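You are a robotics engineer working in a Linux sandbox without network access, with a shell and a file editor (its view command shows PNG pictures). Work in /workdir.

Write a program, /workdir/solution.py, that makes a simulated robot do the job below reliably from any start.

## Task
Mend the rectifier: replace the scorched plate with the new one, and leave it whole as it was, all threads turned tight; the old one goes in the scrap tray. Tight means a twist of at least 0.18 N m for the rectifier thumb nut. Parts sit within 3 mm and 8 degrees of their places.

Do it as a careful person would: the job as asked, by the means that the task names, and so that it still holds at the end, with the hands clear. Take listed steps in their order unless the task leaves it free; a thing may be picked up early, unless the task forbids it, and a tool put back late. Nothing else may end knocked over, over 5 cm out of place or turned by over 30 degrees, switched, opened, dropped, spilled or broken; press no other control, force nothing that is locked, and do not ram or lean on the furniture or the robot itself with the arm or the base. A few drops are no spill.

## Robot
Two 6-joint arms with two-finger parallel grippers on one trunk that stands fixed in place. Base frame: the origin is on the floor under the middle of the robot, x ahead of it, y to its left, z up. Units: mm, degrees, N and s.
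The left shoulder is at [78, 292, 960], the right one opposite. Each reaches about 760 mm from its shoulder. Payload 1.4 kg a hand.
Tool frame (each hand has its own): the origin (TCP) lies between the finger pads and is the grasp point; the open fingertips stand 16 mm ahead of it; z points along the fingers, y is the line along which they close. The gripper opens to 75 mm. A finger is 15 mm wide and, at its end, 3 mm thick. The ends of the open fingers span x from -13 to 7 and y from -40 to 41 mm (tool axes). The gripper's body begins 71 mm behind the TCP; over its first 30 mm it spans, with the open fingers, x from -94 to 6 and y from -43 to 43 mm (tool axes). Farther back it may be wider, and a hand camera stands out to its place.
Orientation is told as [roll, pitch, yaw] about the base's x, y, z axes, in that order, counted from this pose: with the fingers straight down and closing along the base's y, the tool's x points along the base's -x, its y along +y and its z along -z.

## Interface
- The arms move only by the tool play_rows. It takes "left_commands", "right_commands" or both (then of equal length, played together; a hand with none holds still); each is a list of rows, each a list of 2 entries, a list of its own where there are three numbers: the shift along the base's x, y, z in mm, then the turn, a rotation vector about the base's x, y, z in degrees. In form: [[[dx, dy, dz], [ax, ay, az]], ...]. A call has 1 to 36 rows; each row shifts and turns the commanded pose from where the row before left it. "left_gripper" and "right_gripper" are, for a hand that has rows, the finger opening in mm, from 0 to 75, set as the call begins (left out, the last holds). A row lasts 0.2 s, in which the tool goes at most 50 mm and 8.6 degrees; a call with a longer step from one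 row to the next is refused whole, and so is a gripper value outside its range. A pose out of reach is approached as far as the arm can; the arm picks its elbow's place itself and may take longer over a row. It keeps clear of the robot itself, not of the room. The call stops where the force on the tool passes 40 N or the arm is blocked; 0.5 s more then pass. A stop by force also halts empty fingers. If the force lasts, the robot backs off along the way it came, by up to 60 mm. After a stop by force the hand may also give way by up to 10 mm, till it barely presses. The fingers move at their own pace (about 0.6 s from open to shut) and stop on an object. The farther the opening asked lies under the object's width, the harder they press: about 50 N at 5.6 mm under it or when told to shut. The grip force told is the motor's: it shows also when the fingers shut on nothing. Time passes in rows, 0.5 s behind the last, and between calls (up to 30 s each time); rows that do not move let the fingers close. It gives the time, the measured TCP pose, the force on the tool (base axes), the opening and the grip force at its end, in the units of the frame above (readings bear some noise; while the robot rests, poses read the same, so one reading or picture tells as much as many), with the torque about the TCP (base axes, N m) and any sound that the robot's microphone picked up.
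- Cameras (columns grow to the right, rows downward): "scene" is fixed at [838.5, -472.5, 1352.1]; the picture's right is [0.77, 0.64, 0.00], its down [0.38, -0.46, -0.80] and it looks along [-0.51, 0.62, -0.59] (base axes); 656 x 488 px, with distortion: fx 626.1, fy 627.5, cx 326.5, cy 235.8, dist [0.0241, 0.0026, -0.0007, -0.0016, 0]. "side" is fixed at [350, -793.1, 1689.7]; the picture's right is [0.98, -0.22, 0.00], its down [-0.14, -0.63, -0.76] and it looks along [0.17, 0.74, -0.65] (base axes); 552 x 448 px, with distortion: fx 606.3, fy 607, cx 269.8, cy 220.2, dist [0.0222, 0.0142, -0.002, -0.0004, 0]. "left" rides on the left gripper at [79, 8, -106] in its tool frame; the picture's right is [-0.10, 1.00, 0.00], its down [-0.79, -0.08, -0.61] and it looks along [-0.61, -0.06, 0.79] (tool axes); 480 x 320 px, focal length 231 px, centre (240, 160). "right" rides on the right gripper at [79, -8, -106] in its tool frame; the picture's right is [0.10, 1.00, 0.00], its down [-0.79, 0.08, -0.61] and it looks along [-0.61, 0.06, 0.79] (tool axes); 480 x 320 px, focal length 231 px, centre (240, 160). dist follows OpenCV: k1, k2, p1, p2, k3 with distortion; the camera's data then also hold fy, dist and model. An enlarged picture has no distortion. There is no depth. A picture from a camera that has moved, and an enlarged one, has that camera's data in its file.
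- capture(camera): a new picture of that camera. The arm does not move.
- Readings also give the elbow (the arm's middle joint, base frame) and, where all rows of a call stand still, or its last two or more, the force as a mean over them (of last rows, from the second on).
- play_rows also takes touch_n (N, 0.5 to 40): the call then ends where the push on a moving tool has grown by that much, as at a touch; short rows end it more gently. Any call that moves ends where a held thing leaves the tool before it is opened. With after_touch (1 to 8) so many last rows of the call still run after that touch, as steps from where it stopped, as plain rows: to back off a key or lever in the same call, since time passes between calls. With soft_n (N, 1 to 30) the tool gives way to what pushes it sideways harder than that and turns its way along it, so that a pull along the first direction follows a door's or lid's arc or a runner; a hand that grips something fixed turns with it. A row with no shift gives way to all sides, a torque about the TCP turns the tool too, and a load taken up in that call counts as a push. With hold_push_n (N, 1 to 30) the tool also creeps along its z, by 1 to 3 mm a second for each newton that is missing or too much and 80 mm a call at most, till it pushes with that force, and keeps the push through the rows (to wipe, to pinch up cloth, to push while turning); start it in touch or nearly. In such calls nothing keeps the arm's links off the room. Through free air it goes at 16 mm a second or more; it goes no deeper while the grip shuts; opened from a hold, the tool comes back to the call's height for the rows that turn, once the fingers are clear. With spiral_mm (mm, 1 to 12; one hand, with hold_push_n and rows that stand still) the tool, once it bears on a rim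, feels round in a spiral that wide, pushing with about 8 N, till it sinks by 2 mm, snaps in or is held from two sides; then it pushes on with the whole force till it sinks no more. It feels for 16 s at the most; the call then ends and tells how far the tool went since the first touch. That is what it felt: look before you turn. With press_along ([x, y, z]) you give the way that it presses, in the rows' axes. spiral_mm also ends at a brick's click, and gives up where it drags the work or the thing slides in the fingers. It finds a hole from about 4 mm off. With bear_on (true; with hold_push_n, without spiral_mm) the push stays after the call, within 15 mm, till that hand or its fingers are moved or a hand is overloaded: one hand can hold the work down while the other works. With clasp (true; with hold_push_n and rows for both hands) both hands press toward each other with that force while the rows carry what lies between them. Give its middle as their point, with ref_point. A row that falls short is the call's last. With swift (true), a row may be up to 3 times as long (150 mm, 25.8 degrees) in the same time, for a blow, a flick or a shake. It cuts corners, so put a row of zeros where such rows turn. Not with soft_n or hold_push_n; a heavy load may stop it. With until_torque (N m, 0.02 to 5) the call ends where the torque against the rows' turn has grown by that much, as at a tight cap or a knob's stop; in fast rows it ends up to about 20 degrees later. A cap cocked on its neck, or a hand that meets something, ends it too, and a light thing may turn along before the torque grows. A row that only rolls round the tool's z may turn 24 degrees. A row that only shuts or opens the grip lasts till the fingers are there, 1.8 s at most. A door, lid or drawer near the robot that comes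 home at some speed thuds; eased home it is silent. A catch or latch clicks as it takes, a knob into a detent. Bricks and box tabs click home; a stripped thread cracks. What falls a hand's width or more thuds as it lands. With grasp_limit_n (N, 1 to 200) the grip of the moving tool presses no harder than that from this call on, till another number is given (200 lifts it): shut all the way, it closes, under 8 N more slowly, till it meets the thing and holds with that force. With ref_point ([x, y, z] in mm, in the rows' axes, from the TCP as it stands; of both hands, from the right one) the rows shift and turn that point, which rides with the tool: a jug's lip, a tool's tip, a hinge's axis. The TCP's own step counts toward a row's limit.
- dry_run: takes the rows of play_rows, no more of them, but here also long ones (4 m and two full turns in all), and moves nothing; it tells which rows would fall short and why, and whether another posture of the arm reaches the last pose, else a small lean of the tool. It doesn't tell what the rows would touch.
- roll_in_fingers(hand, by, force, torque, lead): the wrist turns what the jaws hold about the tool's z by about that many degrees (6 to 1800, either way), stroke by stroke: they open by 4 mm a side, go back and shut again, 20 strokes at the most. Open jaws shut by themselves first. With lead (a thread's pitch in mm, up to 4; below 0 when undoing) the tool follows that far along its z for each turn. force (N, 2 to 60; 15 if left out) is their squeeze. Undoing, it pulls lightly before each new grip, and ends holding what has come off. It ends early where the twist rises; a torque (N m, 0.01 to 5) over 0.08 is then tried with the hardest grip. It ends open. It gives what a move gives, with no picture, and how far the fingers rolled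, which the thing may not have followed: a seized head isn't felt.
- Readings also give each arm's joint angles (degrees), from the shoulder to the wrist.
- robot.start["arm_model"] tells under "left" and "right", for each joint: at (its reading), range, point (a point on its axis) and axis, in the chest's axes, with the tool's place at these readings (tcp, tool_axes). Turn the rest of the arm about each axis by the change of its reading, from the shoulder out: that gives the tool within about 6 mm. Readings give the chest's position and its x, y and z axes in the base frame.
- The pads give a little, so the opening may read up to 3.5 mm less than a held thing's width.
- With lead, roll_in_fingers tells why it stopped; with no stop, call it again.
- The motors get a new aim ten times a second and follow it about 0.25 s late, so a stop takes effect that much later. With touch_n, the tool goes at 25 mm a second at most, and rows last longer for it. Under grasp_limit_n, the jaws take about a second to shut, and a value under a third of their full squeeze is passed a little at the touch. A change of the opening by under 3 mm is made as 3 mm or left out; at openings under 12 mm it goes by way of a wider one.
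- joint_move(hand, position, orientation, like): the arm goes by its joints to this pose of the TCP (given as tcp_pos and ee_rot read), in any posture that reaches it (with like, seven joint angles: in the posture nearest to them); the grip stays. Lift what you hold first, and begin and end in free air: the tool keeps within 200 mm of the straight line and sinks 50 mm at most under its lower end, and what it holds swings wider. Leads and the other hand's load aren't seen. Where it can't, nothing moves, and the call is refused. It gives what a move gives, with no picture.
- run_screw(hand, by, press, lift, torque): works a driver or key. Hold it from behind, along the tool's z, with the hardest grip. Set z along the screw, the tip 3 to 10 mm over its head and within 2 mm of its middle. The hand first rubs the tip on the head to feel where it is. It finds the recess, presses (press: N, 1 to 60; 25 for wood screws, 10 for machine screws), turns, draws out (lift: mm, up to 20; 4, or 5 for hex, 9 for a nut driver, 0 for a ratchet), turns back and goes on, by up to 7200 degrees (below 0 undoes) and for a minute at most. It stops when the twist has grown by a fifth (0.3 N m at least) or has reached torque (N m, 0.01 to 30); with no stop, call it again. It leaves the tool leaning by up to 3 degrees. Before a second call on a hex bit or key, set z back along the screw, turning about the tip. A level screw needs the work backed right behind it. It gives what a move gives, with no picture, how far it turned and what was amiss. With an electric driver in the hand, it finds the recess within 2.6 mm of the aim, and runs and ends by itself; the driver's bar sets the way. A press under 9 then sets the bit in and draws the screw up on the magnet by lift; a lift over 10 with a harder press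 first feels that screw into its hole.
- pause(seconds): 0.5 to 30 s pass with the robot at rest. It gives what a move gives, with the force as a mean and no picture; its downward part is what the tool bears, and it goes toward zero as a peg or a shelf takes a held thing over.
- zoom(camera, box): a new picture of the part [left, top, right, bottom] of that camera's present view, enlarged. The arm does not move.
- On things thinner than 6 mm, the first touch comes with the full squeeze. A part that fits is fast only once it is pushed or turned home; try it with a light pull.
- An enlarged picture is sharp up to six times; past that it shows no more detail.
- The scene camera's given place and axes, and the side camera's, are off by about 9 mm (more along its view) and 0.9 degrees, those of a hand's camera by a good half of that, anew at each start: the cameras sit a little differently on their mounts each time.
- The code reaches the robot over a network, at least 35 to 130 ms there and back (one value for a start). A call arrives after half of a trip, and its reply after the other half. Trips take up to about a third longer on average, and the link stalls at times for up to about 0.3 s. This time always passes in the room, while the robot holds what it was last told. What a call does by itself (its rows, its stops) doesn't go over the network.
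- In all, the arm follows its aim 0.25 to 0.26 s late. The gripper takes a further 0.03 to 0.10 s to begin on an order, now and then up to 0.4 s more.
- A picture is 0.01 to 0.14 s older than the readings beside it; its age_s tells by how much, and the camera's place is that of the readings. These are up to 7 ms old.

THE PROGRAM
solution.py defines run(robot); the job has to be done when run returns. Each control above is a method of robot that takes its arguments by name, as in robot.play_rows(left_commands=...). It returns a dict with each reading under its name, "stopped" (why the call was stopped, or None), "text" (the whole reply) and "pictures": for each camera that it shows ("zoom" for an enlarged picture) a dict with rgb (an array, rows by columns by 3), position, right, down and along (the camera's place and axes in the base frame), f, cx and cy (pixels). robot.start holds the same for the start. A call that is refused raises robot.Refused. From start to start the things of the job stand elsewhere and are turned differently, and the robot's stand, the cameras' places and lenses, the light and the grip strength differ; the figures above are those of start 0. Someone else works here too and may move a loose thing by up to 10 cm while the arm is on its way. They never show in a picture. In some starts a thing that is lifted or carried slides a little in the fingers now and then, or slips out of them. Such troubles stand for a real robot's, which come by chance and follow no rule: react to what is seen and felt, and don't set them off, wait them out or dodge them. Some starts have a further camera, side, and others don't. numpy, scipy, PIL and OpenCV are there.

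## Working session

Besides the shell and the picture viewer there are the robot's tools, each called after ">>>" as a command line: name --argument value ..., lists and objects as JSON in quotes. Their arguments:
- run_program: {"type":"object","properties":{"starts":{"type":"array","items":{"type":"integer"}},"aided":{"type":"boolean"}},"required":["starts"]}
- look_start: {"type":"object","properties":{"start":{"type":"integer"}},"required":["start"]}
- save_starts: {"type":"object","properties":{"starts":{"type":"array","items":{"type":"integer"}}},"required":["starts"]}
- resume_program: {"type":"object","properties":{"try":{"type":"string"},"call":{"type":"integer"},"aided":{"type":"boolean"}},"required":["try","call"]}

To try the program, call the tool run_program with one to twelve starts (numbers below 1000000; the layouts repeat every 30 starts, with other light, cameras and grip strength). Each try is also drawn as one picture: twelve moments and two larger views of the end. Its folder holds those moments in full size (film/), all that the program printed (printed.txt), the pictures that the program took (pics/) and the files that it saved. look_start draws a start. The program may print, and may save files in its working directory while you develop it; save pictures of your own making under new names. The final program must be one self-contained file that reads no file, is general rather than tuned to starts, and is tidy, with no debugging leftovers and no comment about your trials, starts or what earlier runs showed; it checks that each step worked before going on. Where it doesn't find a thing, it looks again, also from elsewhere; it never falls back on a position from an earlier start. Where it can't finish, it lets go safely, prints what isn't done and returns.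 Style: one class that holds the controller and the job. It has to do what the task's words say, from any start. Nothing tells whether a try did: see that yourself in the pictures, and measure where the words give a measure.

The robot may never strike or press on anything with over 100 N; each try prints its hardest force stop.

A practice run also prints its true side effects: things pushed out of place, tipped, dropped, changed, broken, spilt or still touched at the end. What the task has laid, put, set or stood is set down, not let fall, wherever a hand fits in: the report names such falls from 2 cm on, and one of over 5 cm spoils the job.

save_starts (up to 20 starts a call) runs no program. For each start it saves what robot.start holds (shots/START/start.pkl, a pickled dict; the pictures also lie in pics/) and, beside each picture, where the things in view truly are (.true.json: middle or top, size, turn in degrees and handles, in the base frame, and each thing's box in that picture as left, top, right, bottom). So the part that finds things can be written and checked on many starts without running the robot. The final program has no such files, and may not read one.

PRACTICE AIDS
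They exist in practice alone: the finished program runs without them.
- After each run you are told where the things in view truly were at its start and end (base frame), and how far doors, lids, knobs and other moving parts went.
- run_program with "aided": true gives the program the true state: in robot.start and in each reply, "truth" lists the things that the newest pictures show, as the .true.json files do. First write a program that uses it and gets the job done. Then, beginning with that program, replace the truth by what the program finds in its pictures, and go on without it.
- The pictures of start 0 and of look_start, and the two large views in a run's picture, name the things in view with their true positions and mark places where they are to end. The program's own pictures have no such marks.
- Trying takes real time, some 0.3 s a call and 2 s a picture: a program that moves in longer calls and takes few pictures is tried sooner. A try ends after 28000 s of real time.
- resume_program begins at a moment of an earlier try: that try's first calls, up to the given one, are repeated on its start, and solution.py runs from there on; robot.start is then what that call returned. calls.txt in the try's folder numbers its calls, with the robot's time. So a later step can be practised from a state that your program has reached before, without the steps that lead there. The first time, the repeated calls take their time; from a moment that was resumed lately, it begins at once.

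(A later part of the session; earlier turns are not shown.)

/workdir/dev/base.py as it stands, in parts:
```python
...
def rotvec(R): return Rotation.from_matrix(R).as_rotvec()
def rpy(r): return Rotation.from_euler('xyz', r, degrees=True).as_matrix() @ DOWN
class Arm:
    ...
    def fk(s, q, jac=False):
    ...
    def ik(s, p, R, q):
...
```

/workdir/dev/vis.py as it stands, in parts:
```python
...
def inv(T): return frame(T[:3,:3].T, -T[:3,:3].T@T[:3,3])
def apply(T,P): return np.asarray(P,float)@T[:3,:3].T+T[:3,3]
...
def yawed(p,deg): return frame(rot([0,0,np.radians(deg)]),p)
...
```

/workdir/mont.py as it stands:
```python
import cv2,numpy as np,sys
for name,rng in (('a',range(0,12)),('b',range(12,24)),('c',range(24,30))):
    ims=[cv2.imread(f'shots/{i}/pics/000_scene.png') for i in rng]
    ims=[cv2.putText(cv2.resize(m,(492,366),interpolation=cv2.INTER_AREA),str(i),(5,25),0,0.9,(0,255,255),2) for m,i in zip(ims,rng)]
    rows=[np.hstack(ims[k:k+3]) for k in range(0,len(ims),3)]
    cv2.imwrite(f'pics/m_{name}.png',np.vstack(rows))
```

View /workdir/pics/a.png

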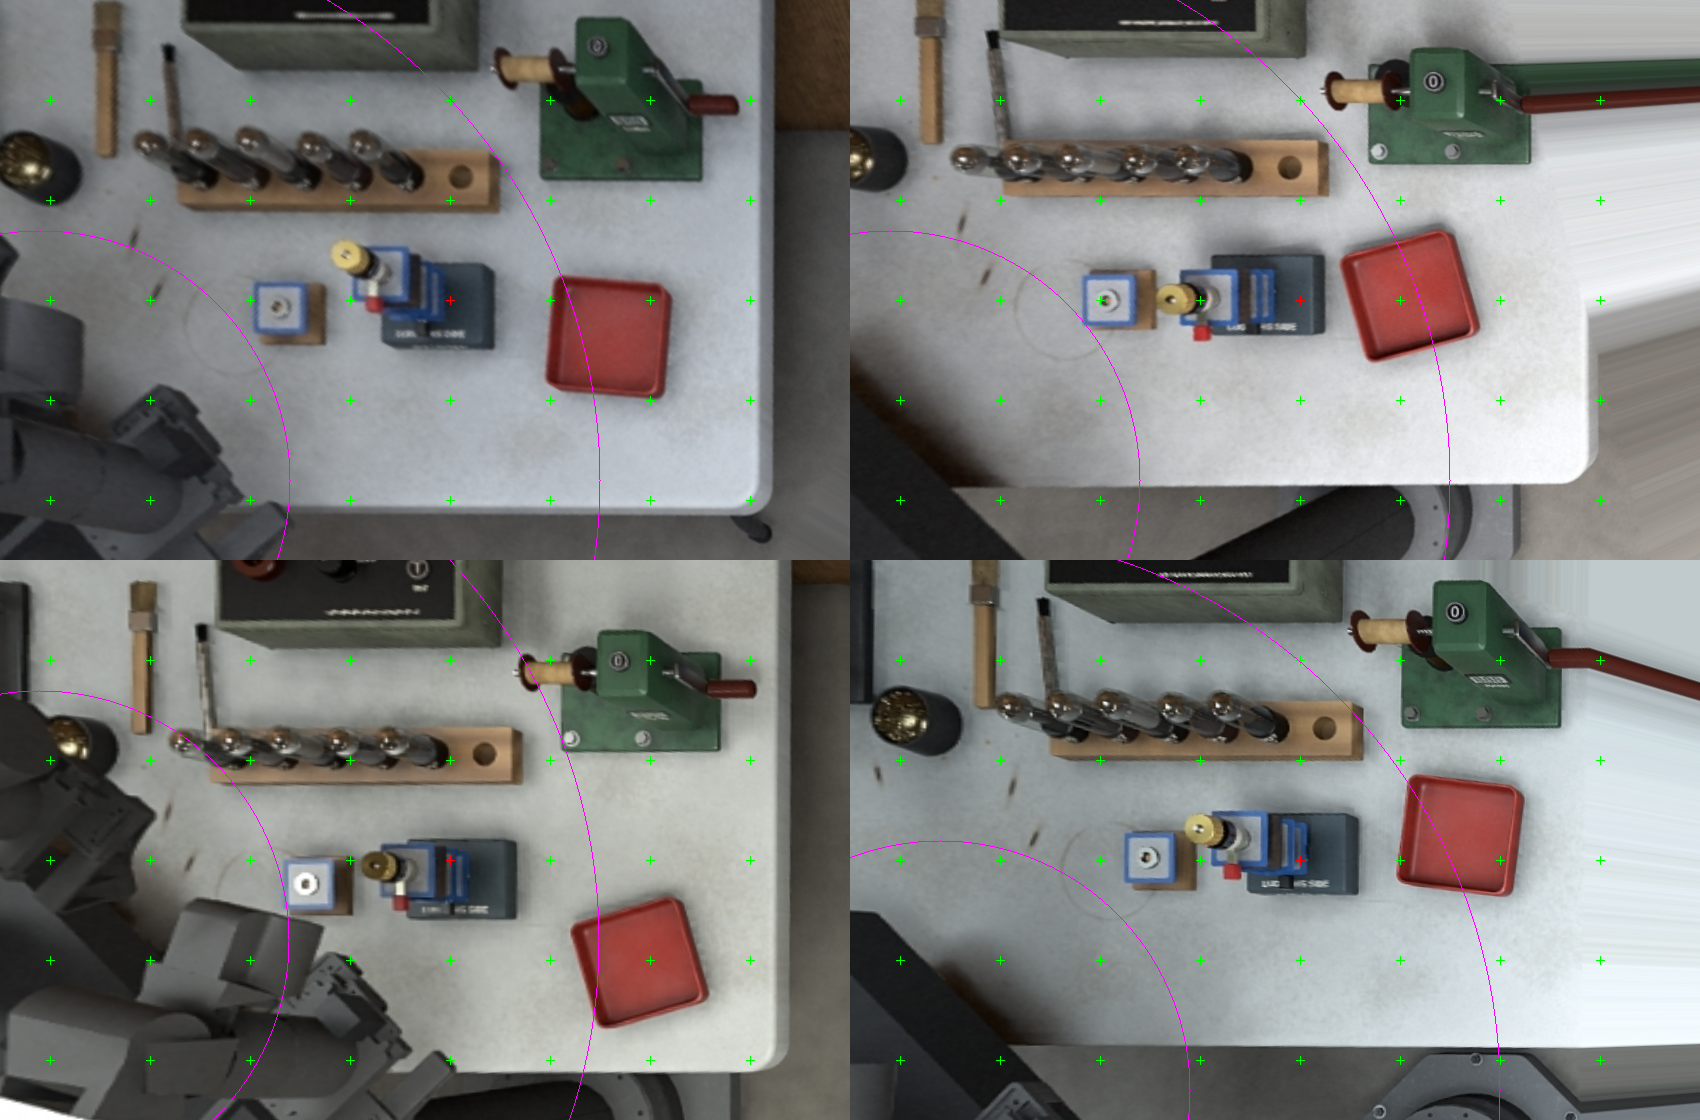

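```bash
cd /workdir; ls; ls dev runs; cat dev/base.py; cat dev/vis.py
```

```text
dev
mont.py
pics
runs
shots
solution.py
start0
summ.py
summ.txt
dev:
an1.py
an2.py
an3.py
an4.py
an5.py
an6.py
base.py
calib.pkl
exp2.py
exp3.py
kin.py
mont.py
top.py
vis.py

runs:
003_start3
003_start9
004_start3
005_start1
005_start3
006_start1
006_start3
007_start0
007_start10
007_start3
008_start12
008_start15
008_start16
008_start3
import numpy as np, cv2, pickle, time
from scipy.spatial.transform import Rotation
DOWN = np.diag([-1.0, 1.0, -1.0])
JOINTS = [0, 1, 3, 4, 5, 6]
def rot(v): return cv2.Rodrigues(np.asarray(v, float).reshape(3, 1))[0]
def rotvec(R): return Rotation.from_matrix(R).as_rotvec()
def rpy(r): return Rotation.from_euler('xyz', r, degrees=True).as_matrix() @ DOWN
class Arm:
    def __init__(s, start, hand='left'):
        m = start['arm_model'][hand]
        s.at = np.array(m['at'])[JOINTS]; s.range = np.array(m['range'])[JOINTS]
        chest = np.array(start['chest position'])
        s.points = np.array(m['point'])[JOINTS] + chest
        s.axes = np.array(m['axis'])[JOINTS]; s.axes /= np.linalg.norm(s.axes, axis=1)[:, None]
        s.tcp = np.array(m['tcp']) + chest
        s.R = Rotation.from_matrix(np.array(m['tool_axes']).T).as_matrix()
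    def fk(s, q, jac=False):
        R, t = np.eye(3), np.zeros(3); ax = []; pt = []
        for a, p, d in zip(s.axes, s.points, np.radians(q - s.at)):
            ax.append(R @ a); pt.append(R @ p + t)
            Q = rot(a * d); t = t + R @ (p - Q @ p); R = R @ Q
        p = R @ s.tcp + t
        if not jac: return p, R @ s.R
        ax = np.array(ax)
        return p, R @ s.R, np.radians(np.hstack([np.cross(ax, p - np.array(pt)), ax]).T)
    def ik(s, p, R, q):
        q = np.array(q, float); W = np.array([1, 1, 1, 200, 200, 200.])
        lo = s.range[:, 0] + 1; lo[2] = 20; hi = s.range[:, 1] - 1
        for _ in range(60):
            a, B, J = s.fk(q, True)
            e = W * np.r_[p - a, rotvec(R @ B.T)]
            if np.linalg.norm(e) < 1e-3: break
            J = W[:, None] * J
            d = np.linalg.solve(J.T @ J + 1e-3 * np.eye(6), J.T @ e)
            q = np.clip(q + d / max(1, np.abs(d).max() / 15), lo, hi)
        return q, np.linalg.norm(e)
    def joints(s, r):
        q = np.array(r['left_joint angles'])[JOINTS]
        a, B, J = s.fk(q, True)
        e = np.r_[np.array(r['left_tcp_pos']) - a, rotvec(rpy(r['left_ee_rot']) @ B.T)]
        W = 1 / np.array([.15, .15, .15, .001, .001, .001])
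        J = W[:, None] * J
        return q + np.linalg.solve(J.T @ J + np.eye(6) / .04 ** 2, J.T @ (W * e))
import numpy as np, cv2
from base import *
from scipy.ndimage import map_coordinates
def frame(R=None, p=(0,0,0)):
    T=np.eye(4); T[:3,3]=p
    if R is not None: T[:3,:3]=R
    return T
def inv(T): return frame(T[:3,:3].T, -T[:3,:3].T@T[:3,3])
def apply(T,P): return np.asarray(P,float)@T[:3,:3].T+T[:3,3]
def nudge(x): return frame(rot(x[3:]),x[:3])
def twist(T): return np.r_[T[:3,3],rotvec(T[:3,:3])]
def yawed(p,deg): return frame(rot([0,0,np.radians(deg)]),p)
class View:
    def __init__(s,pic):
        s.rgb=pic['rgb'].astype(np.float32); s.f=pic['f']; s.c=np.array([pic['cx'],pic['cy']])-0.5
        s.told=frame(Rotation.from_matrix(np.array([pic['right'],pic['down'],pic['along']]).T).as_matrix(),pic['position'])
        s.blue=cv2.GaussianBlur(s.rgb[...,2]-s.rgb[...,0],(0,0),0.8)
    def project(s,P): return s.c+s.f*P[...,:2]/P[...,2:]
    def inside(s,uv,m=2): return (uv[...,0]>m)&(uv[...,1]>m)&(uv[...,0]<s.rgb.shape[1]-1-m)&(uv[...,1]<s.rgb.shape[0]-1-m)
def sample(img,uv):
    uv=uv.astype(np.float32)
    return cv2.remap(img,uv[...,0],uv[...,1],cv2.INTER_LINEAR,borderMode=cv2.BORDER_REPLICATE)
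def hidden(P,eye,solids):
    out=np.zeros(len(P),bool); D=eye-P
    for kind,cx,cy,a,b,z0,z1 in solids:
        for z in np.linspace(z0,z1,2+int((z1-z0)/1.5)):
            t=(z-P[:,2])/D[:,2]; X=P[:,0]+t*D[:,0]-cx; Y=P[:,1]+t*D[:,1]-cy
            out|=(t>2e-3)&((np.hypot(X,Y)<a) if kind=='round' else (abs(X)<a)&(abs(Y)<b))
    return out
def plate_edges(z,eye,inner=20.0,half=1.0,outer=25.0,step=1.0):
    P,T,N=[],[],[]
    for k in range(4):
        n=np.array([np.cos(k*np.pi/2),np.sin(k*np.pi/2),0]); t=np.array([-n[1],n[0],0])
        for r,ext,sg,zz in ((outer,22,1,z-half if eye@n>outer else z+half),(inner,17,-1,z+half)):
            u=np.arange(-ext,ext+.1,step)
            P.append(n*r+u[:,None]*t+[0,0,zz]); T.append(np.tile(t,(len(u),1))); N.append(np.tile(sg*n,(len(u),1)))
    return np.vstack(P),np.vstack(T),np.vstack(N)
def normals(v,X,P,T,N):
    uv=v.project(apply(X,P)); t=v.project(apply(X,P+0.1*T))-uv
    n=np.c_[t[:,1],-t[:,0]]; n/=np.linalg.norm(n,axis=1)[:,None]+1e-9
    n*=np.sign(np.sum(n*(v.project(apply(X,P+0.1*N))-uv),1))[:,None]
    return uv,n
def jac(v,X,P,n):
    C=apply(X,P); g=np.c_[n,-np.sum(n*C[:,:2],1)/C[:,2]]*(v.f/C[:,2:])
    g=g@X[:3,:3]
    return np.hstack([g,np.cross(P,g)])
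def fit_blue(v,X,model,prior=(20,20,20,.1,.1,.1),coarse=0,dbg=None):
    X0=X.copy()
    if coarse:
        P,T,N=model(inv(X)[:3,3]); uv,n=normals(v,X,P,T,N)
        b=cv2.GaussianBlur(v.blue,(0,0),1.5); best=(-1e9,)
        g=np.arange(-coarse,coarse+1,2.0); S=np.stack(np.meshgrid(g,g),-1).reshape(-1,1,2)
        c=apply(X,P.mean(0)); u0=v.project(c)
        for sc in (.92,.96,1,1.04,1.08):
            w=u0+(uv[::3]-u0)*sc+S
            d=np.clip(sample(b,w-2*n[::3])-sample(b,w+2*n[::3]),-30,30)*v.inside(w)
            k=d.sum(1).argmax()
            if d[k].sum()>best[0]: best=(d[k].sum(),sc,S[k,0])
        _,sc,sh=best
        X=X.copy(); X[:3,3]+=np.r_[(u0+sh-v.c)/v.f,1]*c[2]/sc-c
    Ip=np.diag(1/np.array(prior)**2.)
    for reach in (7,6,4,3,2,2):
        P,T,N=model(inv(X)[:3,3]); uv,n=normals(v,X,P,T,N)
        ok=v.inside(uv,4); P,uv,n=P[ok],uv[ok],n[ok]
        o=np.arange(-reach-1.5,reach+1.6,0.5)
        prof=sample(v.blue,uv[:,None]+o[:,None]*n[:,None])
        g=prof[:,:-4]-prof[:,4:]; o=o[2:-2]
        k=g[:,1:-1].argmax(1)+1; i=np.arange(len(k))
        a,b,c=g[i,k-1],g[i,k],g[i,k+1]
        good=(b>12)&(b>=a)&(b>=c)
        d=o[k]+0.25*(a-c)/np.minimum(a-2*b+c,-1e-6)
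        tgt=uv+d[:,None]*n
        for it in range(4):
            r=np.sum((tgt-v.project(apply(X,P)))*n,1); J=jac(v,X,P,n)
            w=good/(1+(r/(reach/5))**2)**2/0.5**2
            H=J.T@(w[:,None]*J)+Ip
            X=X@nudge(np.linalg.solve(H,J.T@(w*r)-Ip@twist(inv(X0)@X)))
    inl=good&(abs(r)<1)
    if dbg is not None: dbg.update(P=P,r=r,good=good,tgt=tgt,inl=inl,n=n)
    return X,H,inl.sum()/len(inl),np.sqrt(np.mean(r[inl]**2))
UPPER=[('round',0,0,11.5,0,92,104),('round',0,0,12.5,0,104,112),('round',0,0,14.5,0,112,120),('round',0,0,13.5,0,120,134),('box',0,-20,4,12,98,102),('box',0,-32,6,7,96,104)]
def stack_model(levels=(92,),**k):
    def m(eye):
        E=[plate_edges(z,eye,**k) for z in levels]
        P,T,N=(np.vstack(x) for x in zip(*E))
        ok=~hidden(P,eye,UPPER+[('box',0,0,25.6,25.6,z-1,z+1) for z in (44,60,76,92) if z not in levels[:0]][:0]) 
        for z in (60,76,92):
            ok&=~(hidden(P,eye,[('box',0,0,26,26,z-1,z+1)])&(P[:,2]<z-3))
        return P[ok],T[ok],N[ok]
    return m
def draw(v,X,P,scale=3,col=(0,255,0),im=None):
    if im is None: im=cv2.resize(v.rgb[...,::-1].astype(np.uint8),None,fx=scale,fy=scale,interpolation=cv2.INTER_CUBIC)
    for u in (v.project(apply(X,P))+0.5)*scale-0.5:
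        cv2.circle(im,(int(round(u[0])),int(round(u[1]))),0,col,-1)
    return im
def circle(r,z,n=90,c=(0,0)):
    a=np.linspace(0,2*np.pi,n,endpoint=False); return np.c_[c[0]+r*np.cos(a),c[1]+r*np.sin(a),np.full(n,z)]
```

```bash
cd /workdir; cat dev/exp3.py; cat dev/an6.py; cat dev/mont.py; cat dev/top.py
```

```text
log=[]
def run(robot):
    try: run2(robot)
    finally: pickle.dump((robot.start,log),open('log.pkl','wb'))
def run2(robot):
    s=robot.start
    A=Arm(s)
    T={t['name']:t for t in s['truth']}
    c=np.array(T['scorched plate']['centre']); npl=np.array(T['new plate']['centre'])
    st={'q':A.at.copy()}
    def play(qs,tag,**k):
        p,R=A.fk(st['q']); rows=[]
        for q in qs:
            p2,R2=A.fk(q); rows.append([list(p2-p),list(np.degrees(rotvec(R2@R.T)))]); p,R=p2,R2
        r=robot.play_rows(left_commands=rows,**k)
        st['q']=np.array(qs[-1]); st['r']=r
        log.append((tag,st['q'].copy(),r))
        return r
    def line(q,tag,**k):
        a=st['q'].copy(); p,R=A.fk(a); p2,R2=A.fk(q)
        n=int(np.ceil(max(np.abs(q-a).max()/5,np.linalg.norm(p2-p)/30,np.degrees(np.linalg.norm(rotvec(R2@R.T)))/6,2)))
        return play([a+(q-a)*i/n for i in range(1,n+1)]+[q],tag,**k)
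    def pic(tag,X,half=55):
        p=np.array(st['r']['left_tcp_pos']); R=rpy(st['r']['left_ee_rot'])
        C=frame(R,p)@mount; d=apply(inv(C),X); u=np.array([240,160])+231.3*d[:2]/d[2]
        h=min(160,half*231.3/d[2]+18); u=np.clip(u,[1.5*h,h],[480-1.5*h,320-h])
        r=robot.zoom(camera='left',box=[int(u[0]-1.5*h),int(u[1]-h),int(u[0]+1.5*h),int(u[1]+h)])
        log.append((tag,st['q'].copy(),r))
    mount=inv(frame(rpy(s['left_ee_rot']),s['left_tcp_pos']))@View(s['pictures']['left']).told
    rng=np.random.default_rng(1)
    line(A.ik(np.array([380,200,1000]),rpy([0,-10,-45]),A.at)[0],'go')
    for tag,X,zmin,poses in (('stack',c+[0,0,10],925,[(-45,20,0),(-45,20,0),(-45,20,60),(-75,20,0),(-100,20,0),(-100,20,30),(-45,20,0),(-15,20,0),(15,20,0),(40,20,0),(-10,10,40),(-45,5,60),(-45,35,0),(-70,30,80),(-45,20,0)]),
                        ('new',npl,800,[(-45,20,130),(-45,20,40),(-45,20,0),(-45,20,0),(-20,20,0),(-70,20,0),(-45,0,20),(-45,30,20),(-45,20,130)])):
        for yaw,tilt,up in poses:
            R=rpy([0,-tilt,yaw]); back=np.array([np.cos(np.radians(yaw)),np.sin(np.radians(yaw)),0])
            for pull in (0,20,40,60,80):
                p=np.r_[X[:2],zmin+up]-back*(up*0.7+pull+(10 if tag=='new' else 20))+rng.uniform(-6,6,3)*[1,1,0]
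                q,e=A.ik(p,R,st['q'])
                if e<.1 and q[2]>35: break
            else: continue
            line(q,'go'); pic(tag,X)
    # backlash
    q0=A.ik(np.r_[c[:2],925]+[-20,20,0],rpy([0,-20,-45]),st['q'])[0]
    line(A.ik(np.r_[c[:2],980]+[-40,40,0],rpy([0,-20,-45]),st['q'])[0],'go')
    for j in range(6):
        for sg in (1,-1):
            e=np.zeros(6); e[j]=sg*(2 if j<3 else 4)
            play([q0+e*.5,q0+e,q0+e,q0+e,q0+e*.5,q0-e*.2,q0-e*.2],'go') if (j or sg<0) else (line(q0+e,'go'),play([q0+e*.5,q0-e*.2,q0-e*.2],'go'))
            pic(f'back',c+[0,0,10],40)
    p=s['pictures']['scene']; d=np.array([400,200,960])-p['position']
    yaw=np.degrees(np.arctan2(d[1],d[0]))-90
    if abs(yaw)<40:
        line(A.ik(np.array([400,200,960]),rpy([0,0,yaw]),st['q'])[0],'go',left_gripper=0)
        v=View(p); u=v.project(apply(inv(v.told),np.array(st['r']['left_tcp_pos'])+[15,0,20]))
        for h in (55,):
            r=robot.zoom(camera='scene',box=[int(u[0]-1.34*h),int(u[1]-h),int(u[0]+1.34*h),int(u[1]+h)]); log.append(('side',st['q'],r))
import sys,glob; sys.path.insert(0,'dev')
from vis import *
np.set_printoptions(precision=3,suppress=True,linewidth=200)
def new_model(eye):
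    P,T,N=plate_edges(20,eye); ok=~hidden(P,eye,[('round',0,0,11.5,0,20,24)]); return P[ok],T[ok],N[ok]
for run in sorted(glob.glob('runs/008_*')):
    s,log=pickle.load(open(run+'/log.pkl','rb')); A=Arm(s)
    g=lambda n:[t for t in s['truth'] if t['name']==n][0]['centre']
    c=g('scorched plate'); S=yawed([c[0],c[1],740],-45); c=g('new plate'); Nw=yawed([c[0],c[1],740],-45)
    for want in ('new','stack'):
      Hs=0;bs=0;k=0
      for tag,q,r in log:
        if tag!=want: continue
        v=View(r['pictures']['zoom']); O=Nw if tag=='new' else S; dbg={}
        X,H,fr,rms=fit_blue(v,inv(v.told)@O,new_model if tag=='new' else stack_model((92,)),coarse=90,dbg=dbg)
        if fr<.85: continue
        m=dbg['inl']; P=dbg['P'][m]; n=dbg['n'][m]; r_=dbg['r'][m]; J=jac(v,X,P,n)
        z=20 if tag=='new' else 92
        inner=abs(P[:,:2]).max(1)<20.5; ax=abs(P[:,:2]).argmax(1); o=np.zeros_like(P); o[np.arange(len(P)),ax]=np.sign(P[np.arange(len(P)),ax])
        G=np.c_[inner*np.sum(J[:,:3]*o,1), inner*J[:,2], (P[:,2]<z)*J[:,2], np.ones(len(P))]
        Q=np.eye(len(P))-J@np.linalg.pinv(J); Hs=Hs+G.T@Q@G; bs=bs+G.T@Q@r_; k+=1
        if tag=='new' and k==3:
            im=draw(v,X,P,scale=3); cv2.imwrite(f'pics/n{run[-2:]}.png',im)
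      print(run,want,k,'d_inner, dz_inner, dz_bottom, pxbias',np.linalg.solve(Hs,bs),'no px',np.linalg.solve(Hs[:3,:3],bs[:3]))
import cv2,numpy as np,sys
# usage: mont.py out cols width files...
out,cols,w=sys.argv[1],int(sys.argv[2]),int(sys.argv[3]); fs=sys.argv[4:]
ims=[]
for f in fs:
    m=cv2.imread(f); h=int(w*0.7); s=min(w/m.shape[1],h/m.shape[0])
    m=cv2.resize(m,None,fx=s,fy=s,interpolation=cv2.INTER_CUBIC if s>1 else cv2.INTER_AREA)
    c=np.zeros((h,w,3),np.uint8); c[:m.shape[0],:m.shape[1]]=m[:h,:w]
    cv2.putText(c,f.split('/')[-1][:-4],(3,14),0,0.45,(0,255,255),1); ims.append(c)
while len(ims)%cols: ims.append(np.zeros_like(ims[0]))
cv2.imwrite(out,np.vstack([np.hstack(ims[k:k+cols]) for k in range(0,len(ims),cols)]))
import sys,glob,json; sys.path.insert(0,'dev')
from vis import *
ims=[]
for i in (5,18,16,23):
    s=pickle.load(open(f'shots/{i}/start.pkl','rb')); v=View(s['pictures']['scene'])
    c=[t for t in json.load(open(f'shots/{i}/pics/000_scene.true.json'))['things'] if t['name']=='scorched plate'][0]['centre']
    S=yawed([c[0],c[1],740],-45)
    X,Y=np.meshgrid(np.arange(-450,400),np.arange(300,-260,-1)); P=np.stack([X,Y,0*X],-1)
    im=sample(v.rgb,v.project(apply(inv(v.told)@S,P)))[...,::-1].astype(np.uint8).copy()
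    for x in range(-400,400,100):
        for y in range(-200,300,100): cv2.drawMarker(im,(x+450,300-y),(0,255,0) if x or y else (0,0,255),0,8)
    o=apply(inv(S),[60,300,740])
    for r in (250,560): cv2.circle(im,(int(o[0]+450),int(300-o[1])),r,(255,0,255),1)
    ims.append(im)
cv2.imwrite('pics/a.png',np.vstack([np.hstack(ims[:2]),np.hstack(ims[2:])]))
for i in range(30):
    T={t['name']:t for f in glob.glob(f'shots/{i}/pics/*.true.json') for t in json.load(open(f))['things']}
    c=T['scorched plate']['centre']; S=yawed([c[0],c[1],740],-45); t=np.array(T['scrap']['top'])
    print(i,apply(inv(S),t)[:2].round(),round(np.hypot(t[0]-60,t[1]-300)),end=' | ')
```

View /workdir/start0/pics/000_scene.png

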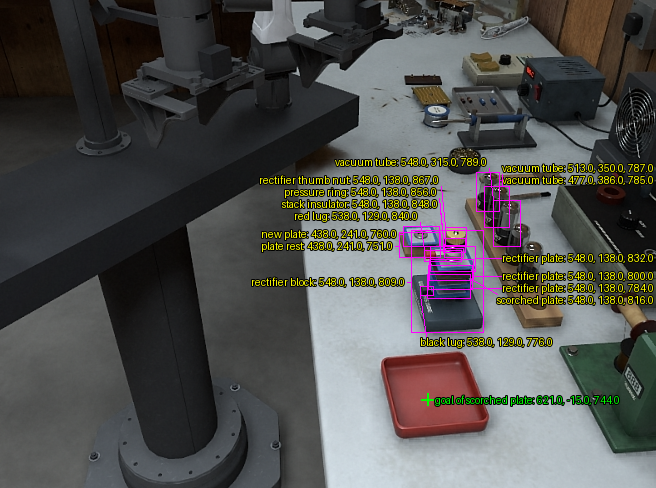

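```bash
cd /workdir; cat dev/an5.py; ls runs/007_start3 runs/007_start3/pics | head -80; cat shots/0/pics/000_scene.true.json | head -c 3500
```

```text
import sys,glob; sys.path.insert(0,'dev')
from vis import *
from scipy.optimize import least_squares
np.set_printoptions(precision=2,suppress=True,linewidth=200)
out=pickle.load(open('dev/calib.pkl','rb'))
def levers(A,q):
    p,R,J=A.fk(q,True); w=-60*0+R@np.array([-44,0,-110.]); 
    return np.degrees(J[2]+np.cross(J[3:].T,w)[:,2])   # d z_com / d q  (mm/rad)
for run,(s,S,Nw,D) in out.items():
    D=[d for d in D if d['fr']>.8]
    A=Arm(s); M0=inv(D[0]['tool'])@D[0]['told']
    for d in D: d['lev']=levers(A,d['q'])/400; d['sg']=np.clip((d['qc']-d['q'])/(0.5*np.array([.3,1.2,.65,.75,.8,.8])),-1,1)
    print(run,M0[:3,3])
    for name,use in (('mount',(0,0,0)),('off',(1,0,0)),('off+sag',(1,1,0)),('off+sag+back',(1,1,1))):
        def errs(x):
            E=[]
            for d in D:
                q=d['q']+use[0]*x[6:12]-use[1]*x[12:18]*d['lev']-use[2]*x[18:24]*d['sg']
                p,R=A.fk(q); C=frame(R,p)@M0@nudge(x[:6]*[1,1,1,.01745,.01745,.01745])
                O=(Nw@nudge(np.r_[x[26:28],0,0,0,0]) if d['tag']=='new' else S@nudge(np.r_[x[24:26],0,0,0,0]))
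                E.append(twist(inv(d['X'])@inv(C)@O))
            return np.array(E)
        def f(x):
            E=errs(x); r=[]
            for d,e in zip(D,E):
                Cv=np.linalg.inv(d['H'])+np.diag([.3,.3,.3,.001,.001,.001])**2
                r.append(np.linalg.solve(np.linalg.cholesky(Cv),e))
            return np.r_[np.concatenate(r),x/np.r_[4,4,4,.5,.5,.5,[2]*6,[2]*6,[.5]*6,[.3]*4]]
        class r: x=np.zeros(28)
        for it in range(5):
            r0=f(r.x); J=np.array([(f(r.x+1e-3*e)-r0)/1e-3 for e in np.eye(28)]).T
            w=np.ones(len(r0))
            if it>1: w[:-28]=np.repeat(1/(1+(r0[:-28].reshape(-1,6)**2).sum(1)/25),6)
            r.x=r.x-np.linalg.solve(J.T@(w[:,None]*J),J.T@(w*r0))
        E=errs(r.x)
        # error at the landmark itself
        E2=np.array([e[:3]+np.cross(e[3:],[0,0,20 if d['tag']=='new' else 100]) for d,e in zip(D,E)])
        print('  ',name,'rms',E2.std(0),np.degrees(E[:,3:].std(0)),'max',abs(E2).max(0))
        if use[1]: print('      mount',r.x[:6],'off',r.x[6:12],'sag',r.x[12:18],'back',r.x[18:24])
    if run.endswith('t3'): print(np.c_[E2,np.degrees(E[:,3:]),[d['q'][5] for d in D]][:22])
runs/007_start3:
calls.txt
film
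film.png
log.pkl
pics
printed.txt
solution.py

runs/007_start3/pics:
000_left.json
000_left.png
000_right.json
000_right.png
000_scene.json
000_scene.png
000_side.json
000_side.png
005_zoom.json
005_zoom.png
007_zoom.json
007_zoom.png
010_zoom.json
010_zoom.png
012_zoom.json
012_zoom.png
018_zoom.json
018_zoom.png
021_zoom.json
021_zoom.png
024_zoom.json
024_zoom.png
027_zoom.json
027_zoom.png
034_zoom.json
034_zoom.png
037_zoom.json
037_zoom.png
040_zoom.json
040_zoom.png
043_zoom.json
043_zoom.png
049_zoom.json
049_zoom.png
052_zoom.json
052_zoom.png
054_zoom.json
054_zoom.png
057_zoom.json
057_zoom.png
062_zoom.json
062_zoom.png
064_zoom.json
064_zoom.png
066_zoom.json
066_zoom.png
068_zoom.json
068_zoom.png
071_zoom.json
071_zoom.png
072_left.json
072_left.png
{"time_s": 0.0, "things": [{"name": "black lug", "centre": [538.0, 129.0, 776.0], "size": [22.0, 49.0, 8.0], "yaw": -45.0, "tilt": 0, "foot_top_z": [772.0, 780.0], "box": [420, 286, 433, 295]}, {"name": "rectifier plate", "centre": [548.0, 138.0, 784.0], "size": [50.0, 50.0, 8.0], "yaw": -45.0, "tilt": 0, "foot_top_z": [780.0, 788.0], "box": [427, 274, 470, 298]}, {"name": "rectifier plate", "centre": [548.0, 138.0, 800.0], "size": [50.0, 50.0, 8.0], "yaw": -45.0, "tilt": 0, "foot_top_z": [796.0, 804.0], "box": [428, 265, 472, 289]}, {"name": "new plate", "centre": [438.0, 241.0, 760.0], "size": [50.0, 50.0, 8.0], "yaw": -45.0, "tilt": 0, "foot_top_z": [756.0, 764.0], "box": [403, 226, 439, 246]}, {"name": "rectifier plate", "centre": [548.0, 138.0, 832.0], "size": [50.0, 50.0, 8.0], "yaw": -45.0, "tilt": 0, "foot_top_z": [828.0, 836.0], "box": [430, 246, 475, 271]}, {"name": "red lug", "centre": [538.0, 129.0, 840.0], "size": [22.0, 49.0, 8.0], "yaw": -45.0, "tilt": 0, "foot_top_z": [836.0, 844.0], "box": [424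, 250, 461, 261]}, {"name": "stack insulator", "centre": [548.0, 138.0, 848.0], "size": [24.0, 24.0, 8.0], "yaw": -45.0, "tilt": 0, "foot_top_z": [844.0, 852.0], "box": [444, 248, 463, 257]}, {"name": "pressure ring", "centre": [548.0, 138.0, 856.0], "size": [28.0, 28.0, 8.0], "yaw": -45.0, "tilt": 0, "foot_top_z": [852.0, 860.0], "box": [443, 238, 465, 252]}, {"name": "rectifier thumb nut", "centre": [548.0, 138.0, 867.0], "size": [26.0, 26.0, 14.0], "yaw": -45.0, "tilt": 0, "foot_top_z": [860.0, 874.0], "box": [445, 227, 466, 245]}, {"name": "scorched plate", "centre": [548.0, 138.0, 816.0], "size": [50.0, 50.0, 8.0], "yaw": -45.0, "tilt": 0, "foot_top_z": [812.0, 820.0], "box": [429, 259, 473, 280]}, {"name": "scrap", "top": [621.0, -15.0, 744.0], "size": [104.0, 104.0], "yaw": -44.0}, {"name": "plate rest", "centre": [438.0, 241.0, 751.0], "size": [60.0, 60.0, 22.0], "yaw": -45.0, "tilt": 0, "foot_top_z": [740.0, 762.0], "box": [399, 232, 440, 257]}, {"name": "vacuum tube", "centre": [477.0, 386.0, 785.0], "size": [31.0, 31.0, 78.0], "yaw": -45.0, "tilt": 0, "foot_top_z": [746.0, 824.0], "box": [476, 172, 499, 211]}, {"name": "vacuum tube", "centre": [513.0, 350.0, 787.0], "size": [31.0, 31.0, 82.0], "yaw": -45.0, "tilt": 0, "foot_top_z": [746.0, 828.0], "box": [484, 186, 509, 227]}, {"name": "vacuum tube", "centre": [548.0, 315.0, 789.0], "size": [31.0, 31.0, 86.0], "yaw": -45.0, "tilt": 0, "foot_top_z": [746.0, 832.0], "box": [493, 200, 520, 246]}, {"name": "rectifier block", "centre": [548.0, 138.0, 809.0], "size": [100.0, 80.0, 137.0], "yaw": -45.0, "tilt": 0, "foot_top_z": [740.0, 877.0], "box": [411, 230, 483, 332]}]}
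```

```bash
cd /workdir; ls runs/007_start3/pics | grep png | tr '\n' ' '; python3 dev/mont.py pics/a.png 3 480 runs/007_start3/pics/005_zoom.png runs/007_start3/pics/018_zoom.png runs/007_start3/pics/052_zoom.png runs/007_start3/pics/071_zoom.png runs/007_start3/pics/072_left.png $(ls runs/007_start3/pics/*.png | tail -4)
```

```text
000_left.png 000_right.png 000_scene.png 000_side.png 005_zoom.png 007_zoom.png 010_zoom.png 012_zoom.png 018_zoom.png 021_zoom.png 024_zoom.png 027_zoom.png 034_zoom.png 037_zoom.png 040_zoom.png 043_zoom.png 049_zoom.png 052_zoom.png 054_zoom.png 057_zoom.png 062_zoom.png 064_zoom.png 066_zoom.png 068_zoom.png 071_zoom.png 072_left.png 
```

View /workdir/pics/a.png

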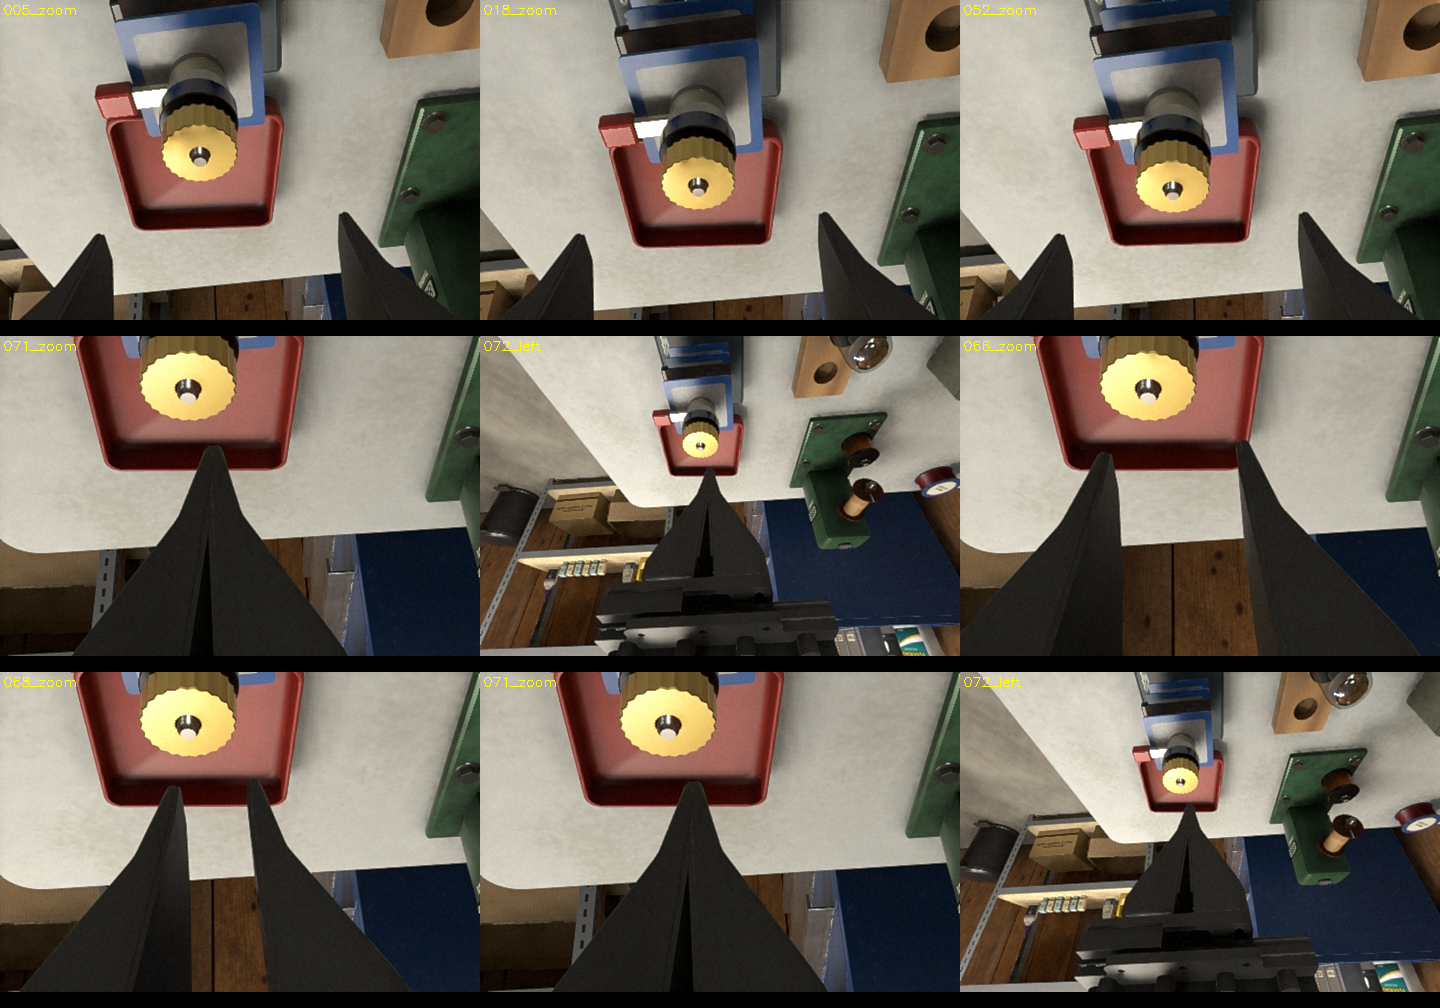

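```bash
cd /workdir; cat > dev/lay.py <<'E'
import sys,glob,json; sys.path.insert(0,'dev')
from vis import *
for i in range(30):
    T={t['name']:t for f in glob.glob(f'shots/{i}/pics/*.true.json') for t in json.load(open(f))['things']}
    c=T['scorched plate']['centre']; S=yawed([c[0],c[1],740],-45); t=np.array(T['scrap']['top'])
    print(i,np.round(c[:2]).astype(int),'sh',apply(inv(S),[60,300,740])[:2].round().astype(int),'tray',apply(inv(S),t)[:2].round().astype(int),int(T['scrap']['yaw']),end=' | ' if i%3<2 else '\n')
E
python3 dev/lay.py
cat > dev/exp4.py <<'E'
log=[]
def run(robot):
    try: run2(robot)
    finally: pickle.dump((robot.start,log),open('log.pkl','wb'))
def run2(robot):
    import os
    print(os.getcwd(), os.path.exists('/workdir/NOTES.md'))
    s=robot.start
    A=Arm(s)
    T={t['name']:t for t in s['truth']}
    c=np.array(T['scorched plate']['centre']); S=yawed([c[0],c[1],740],-45)
    st={'q':A.at.copy()}
    def play(qs,tag,**k):
        p,R=A.fk(st['q']); rows=[]
        for q in qs:
            p2,R2=A.fk(q); rows.append([list(p2-p),list(np.degrees(rotvec(R2@R.T)))]); p,R=p2,R2
        r=robot.play_rows(left_commands=rows,**k)
        st['q']=np.array(qs[-1]); st['r']=r
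        log.append((tag,st['q'].copy(),r))
        return r
    def line(q,tag,**k):
        a=st['q'].copy(); p,R=A.fk(a); p2,R2=A.fk(q)
        n=int(np.ceil(max(np.abs(q-a).max()/5,np.linalg.norm(p2-p)/30,np.degrees(np.linalg.norm(rotvec(R2@R.T)))/6,2)))
        return play([a+(q-a)*i/n for i in range(1,n+1)]+[q],tag,**k)
    def zoom(tag,box): log.append((tag,st['q'].copy(),robot.zoom(camera='left',box=box)))
    for p,r in (([350,190,1010],[0,10,-30]),([380,120,1000],[0,10,-45])):
        q,e=A.ik(np.array(p),rpy(r),st['q']); print(q.round(),e)
        line(q,'go'); zoom('over',[0,0,480,320]); zoom('over2',[90,0,390,200])
    line(A.ik(apply(S,[-120,-110,200]),rpy([0,-20,-45]),st['q'])[0],'go')
    zoom('table',[0,0,480,320])
    line(A.ik(apply(S,[-120,-110,70]),rpy([0,-20,-45]),st['q'])[0],'go')
    for g in (75,45,15):
        play([st['q']]*5,'gap',left_gripper=g); zoom('tips',[129,70,351,218])
E
cat dev/base.py dev/vis.py dev/exp4.py | grep -v "^from base" > solution.py
```

```text
0 [548 138] sh [-460 -231] tray [160 -57] -44 | 1 [513 103] sh [-460 -181] tray [138 -84] -32 | 2 [513 173] sh [-410 -231] tray [173  44] -9
3 [477 209] sh [-359 -231] tray [129 -18] -51 | 4 [513 103] sh [-460 -181] tray [147 -72] -33 | 5 [477 138] sh [-409 -180] tray [168 -30] -49
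6 [513 173] sh [-410 -231] tray [158  35] -22 | 7 [513 173] sh [-410 -231] tray [141  27] -32 | 8 [548 138] sh [-460 -231] tray [172  21] -50
9 [513 173] sh [-410 -231] tray [  37 -115] -43 | 10 [477  67] sh [-460 -130] tray [153 -10] -8 | 11 [513 103] sh [-460 -181] tray [177 -38] -69
12 [513  32] sh [-510 -131] tray [144 -64] -11 | 13 [477 209] sh [-359 -231] tray [174 -10] -31 | 14 [442 103] sh [-409 -131] tray [180 -83] -17
15 [548 209] sh [-409 -281] tray [162  36] -34 | 16 [407  67] sh [-410  -81] tray [179 -84] -29 | 17 [407  67] sh [-410  -81] tray [142 -56] -65
18 [477 138] sh [-409 -180] tray [139  -2] -30 | 19 [442  32] sh [-460  -81] tray [175 -33] -73 | 20 [477 209] sh [-359 -231] tray [173 -15] -47
21 [513  32] sh [-510 -131] tray [141 -76] -39 | 22 [548 209] sh [-409 -281] tray [139 -50] -70 | 23 [477 209] sh [-359 -231] tray [159  19] -52
24 [442 103] sh [-409 -131] tray [165 -47] -44 | 25 [442 103] sh [-409 -131] tray [164 -54] -32 | 26 [477 138] sh [-409 -180] tray [155 -60] -50
27 [407  67] sh [-410  -81] tray [176 -63] -49 | 28 [477 138] sh [-409 -180] tray [168 -33] -67 | 29 [477 209] sh [-359 -231] tray [180 -56] -58
```

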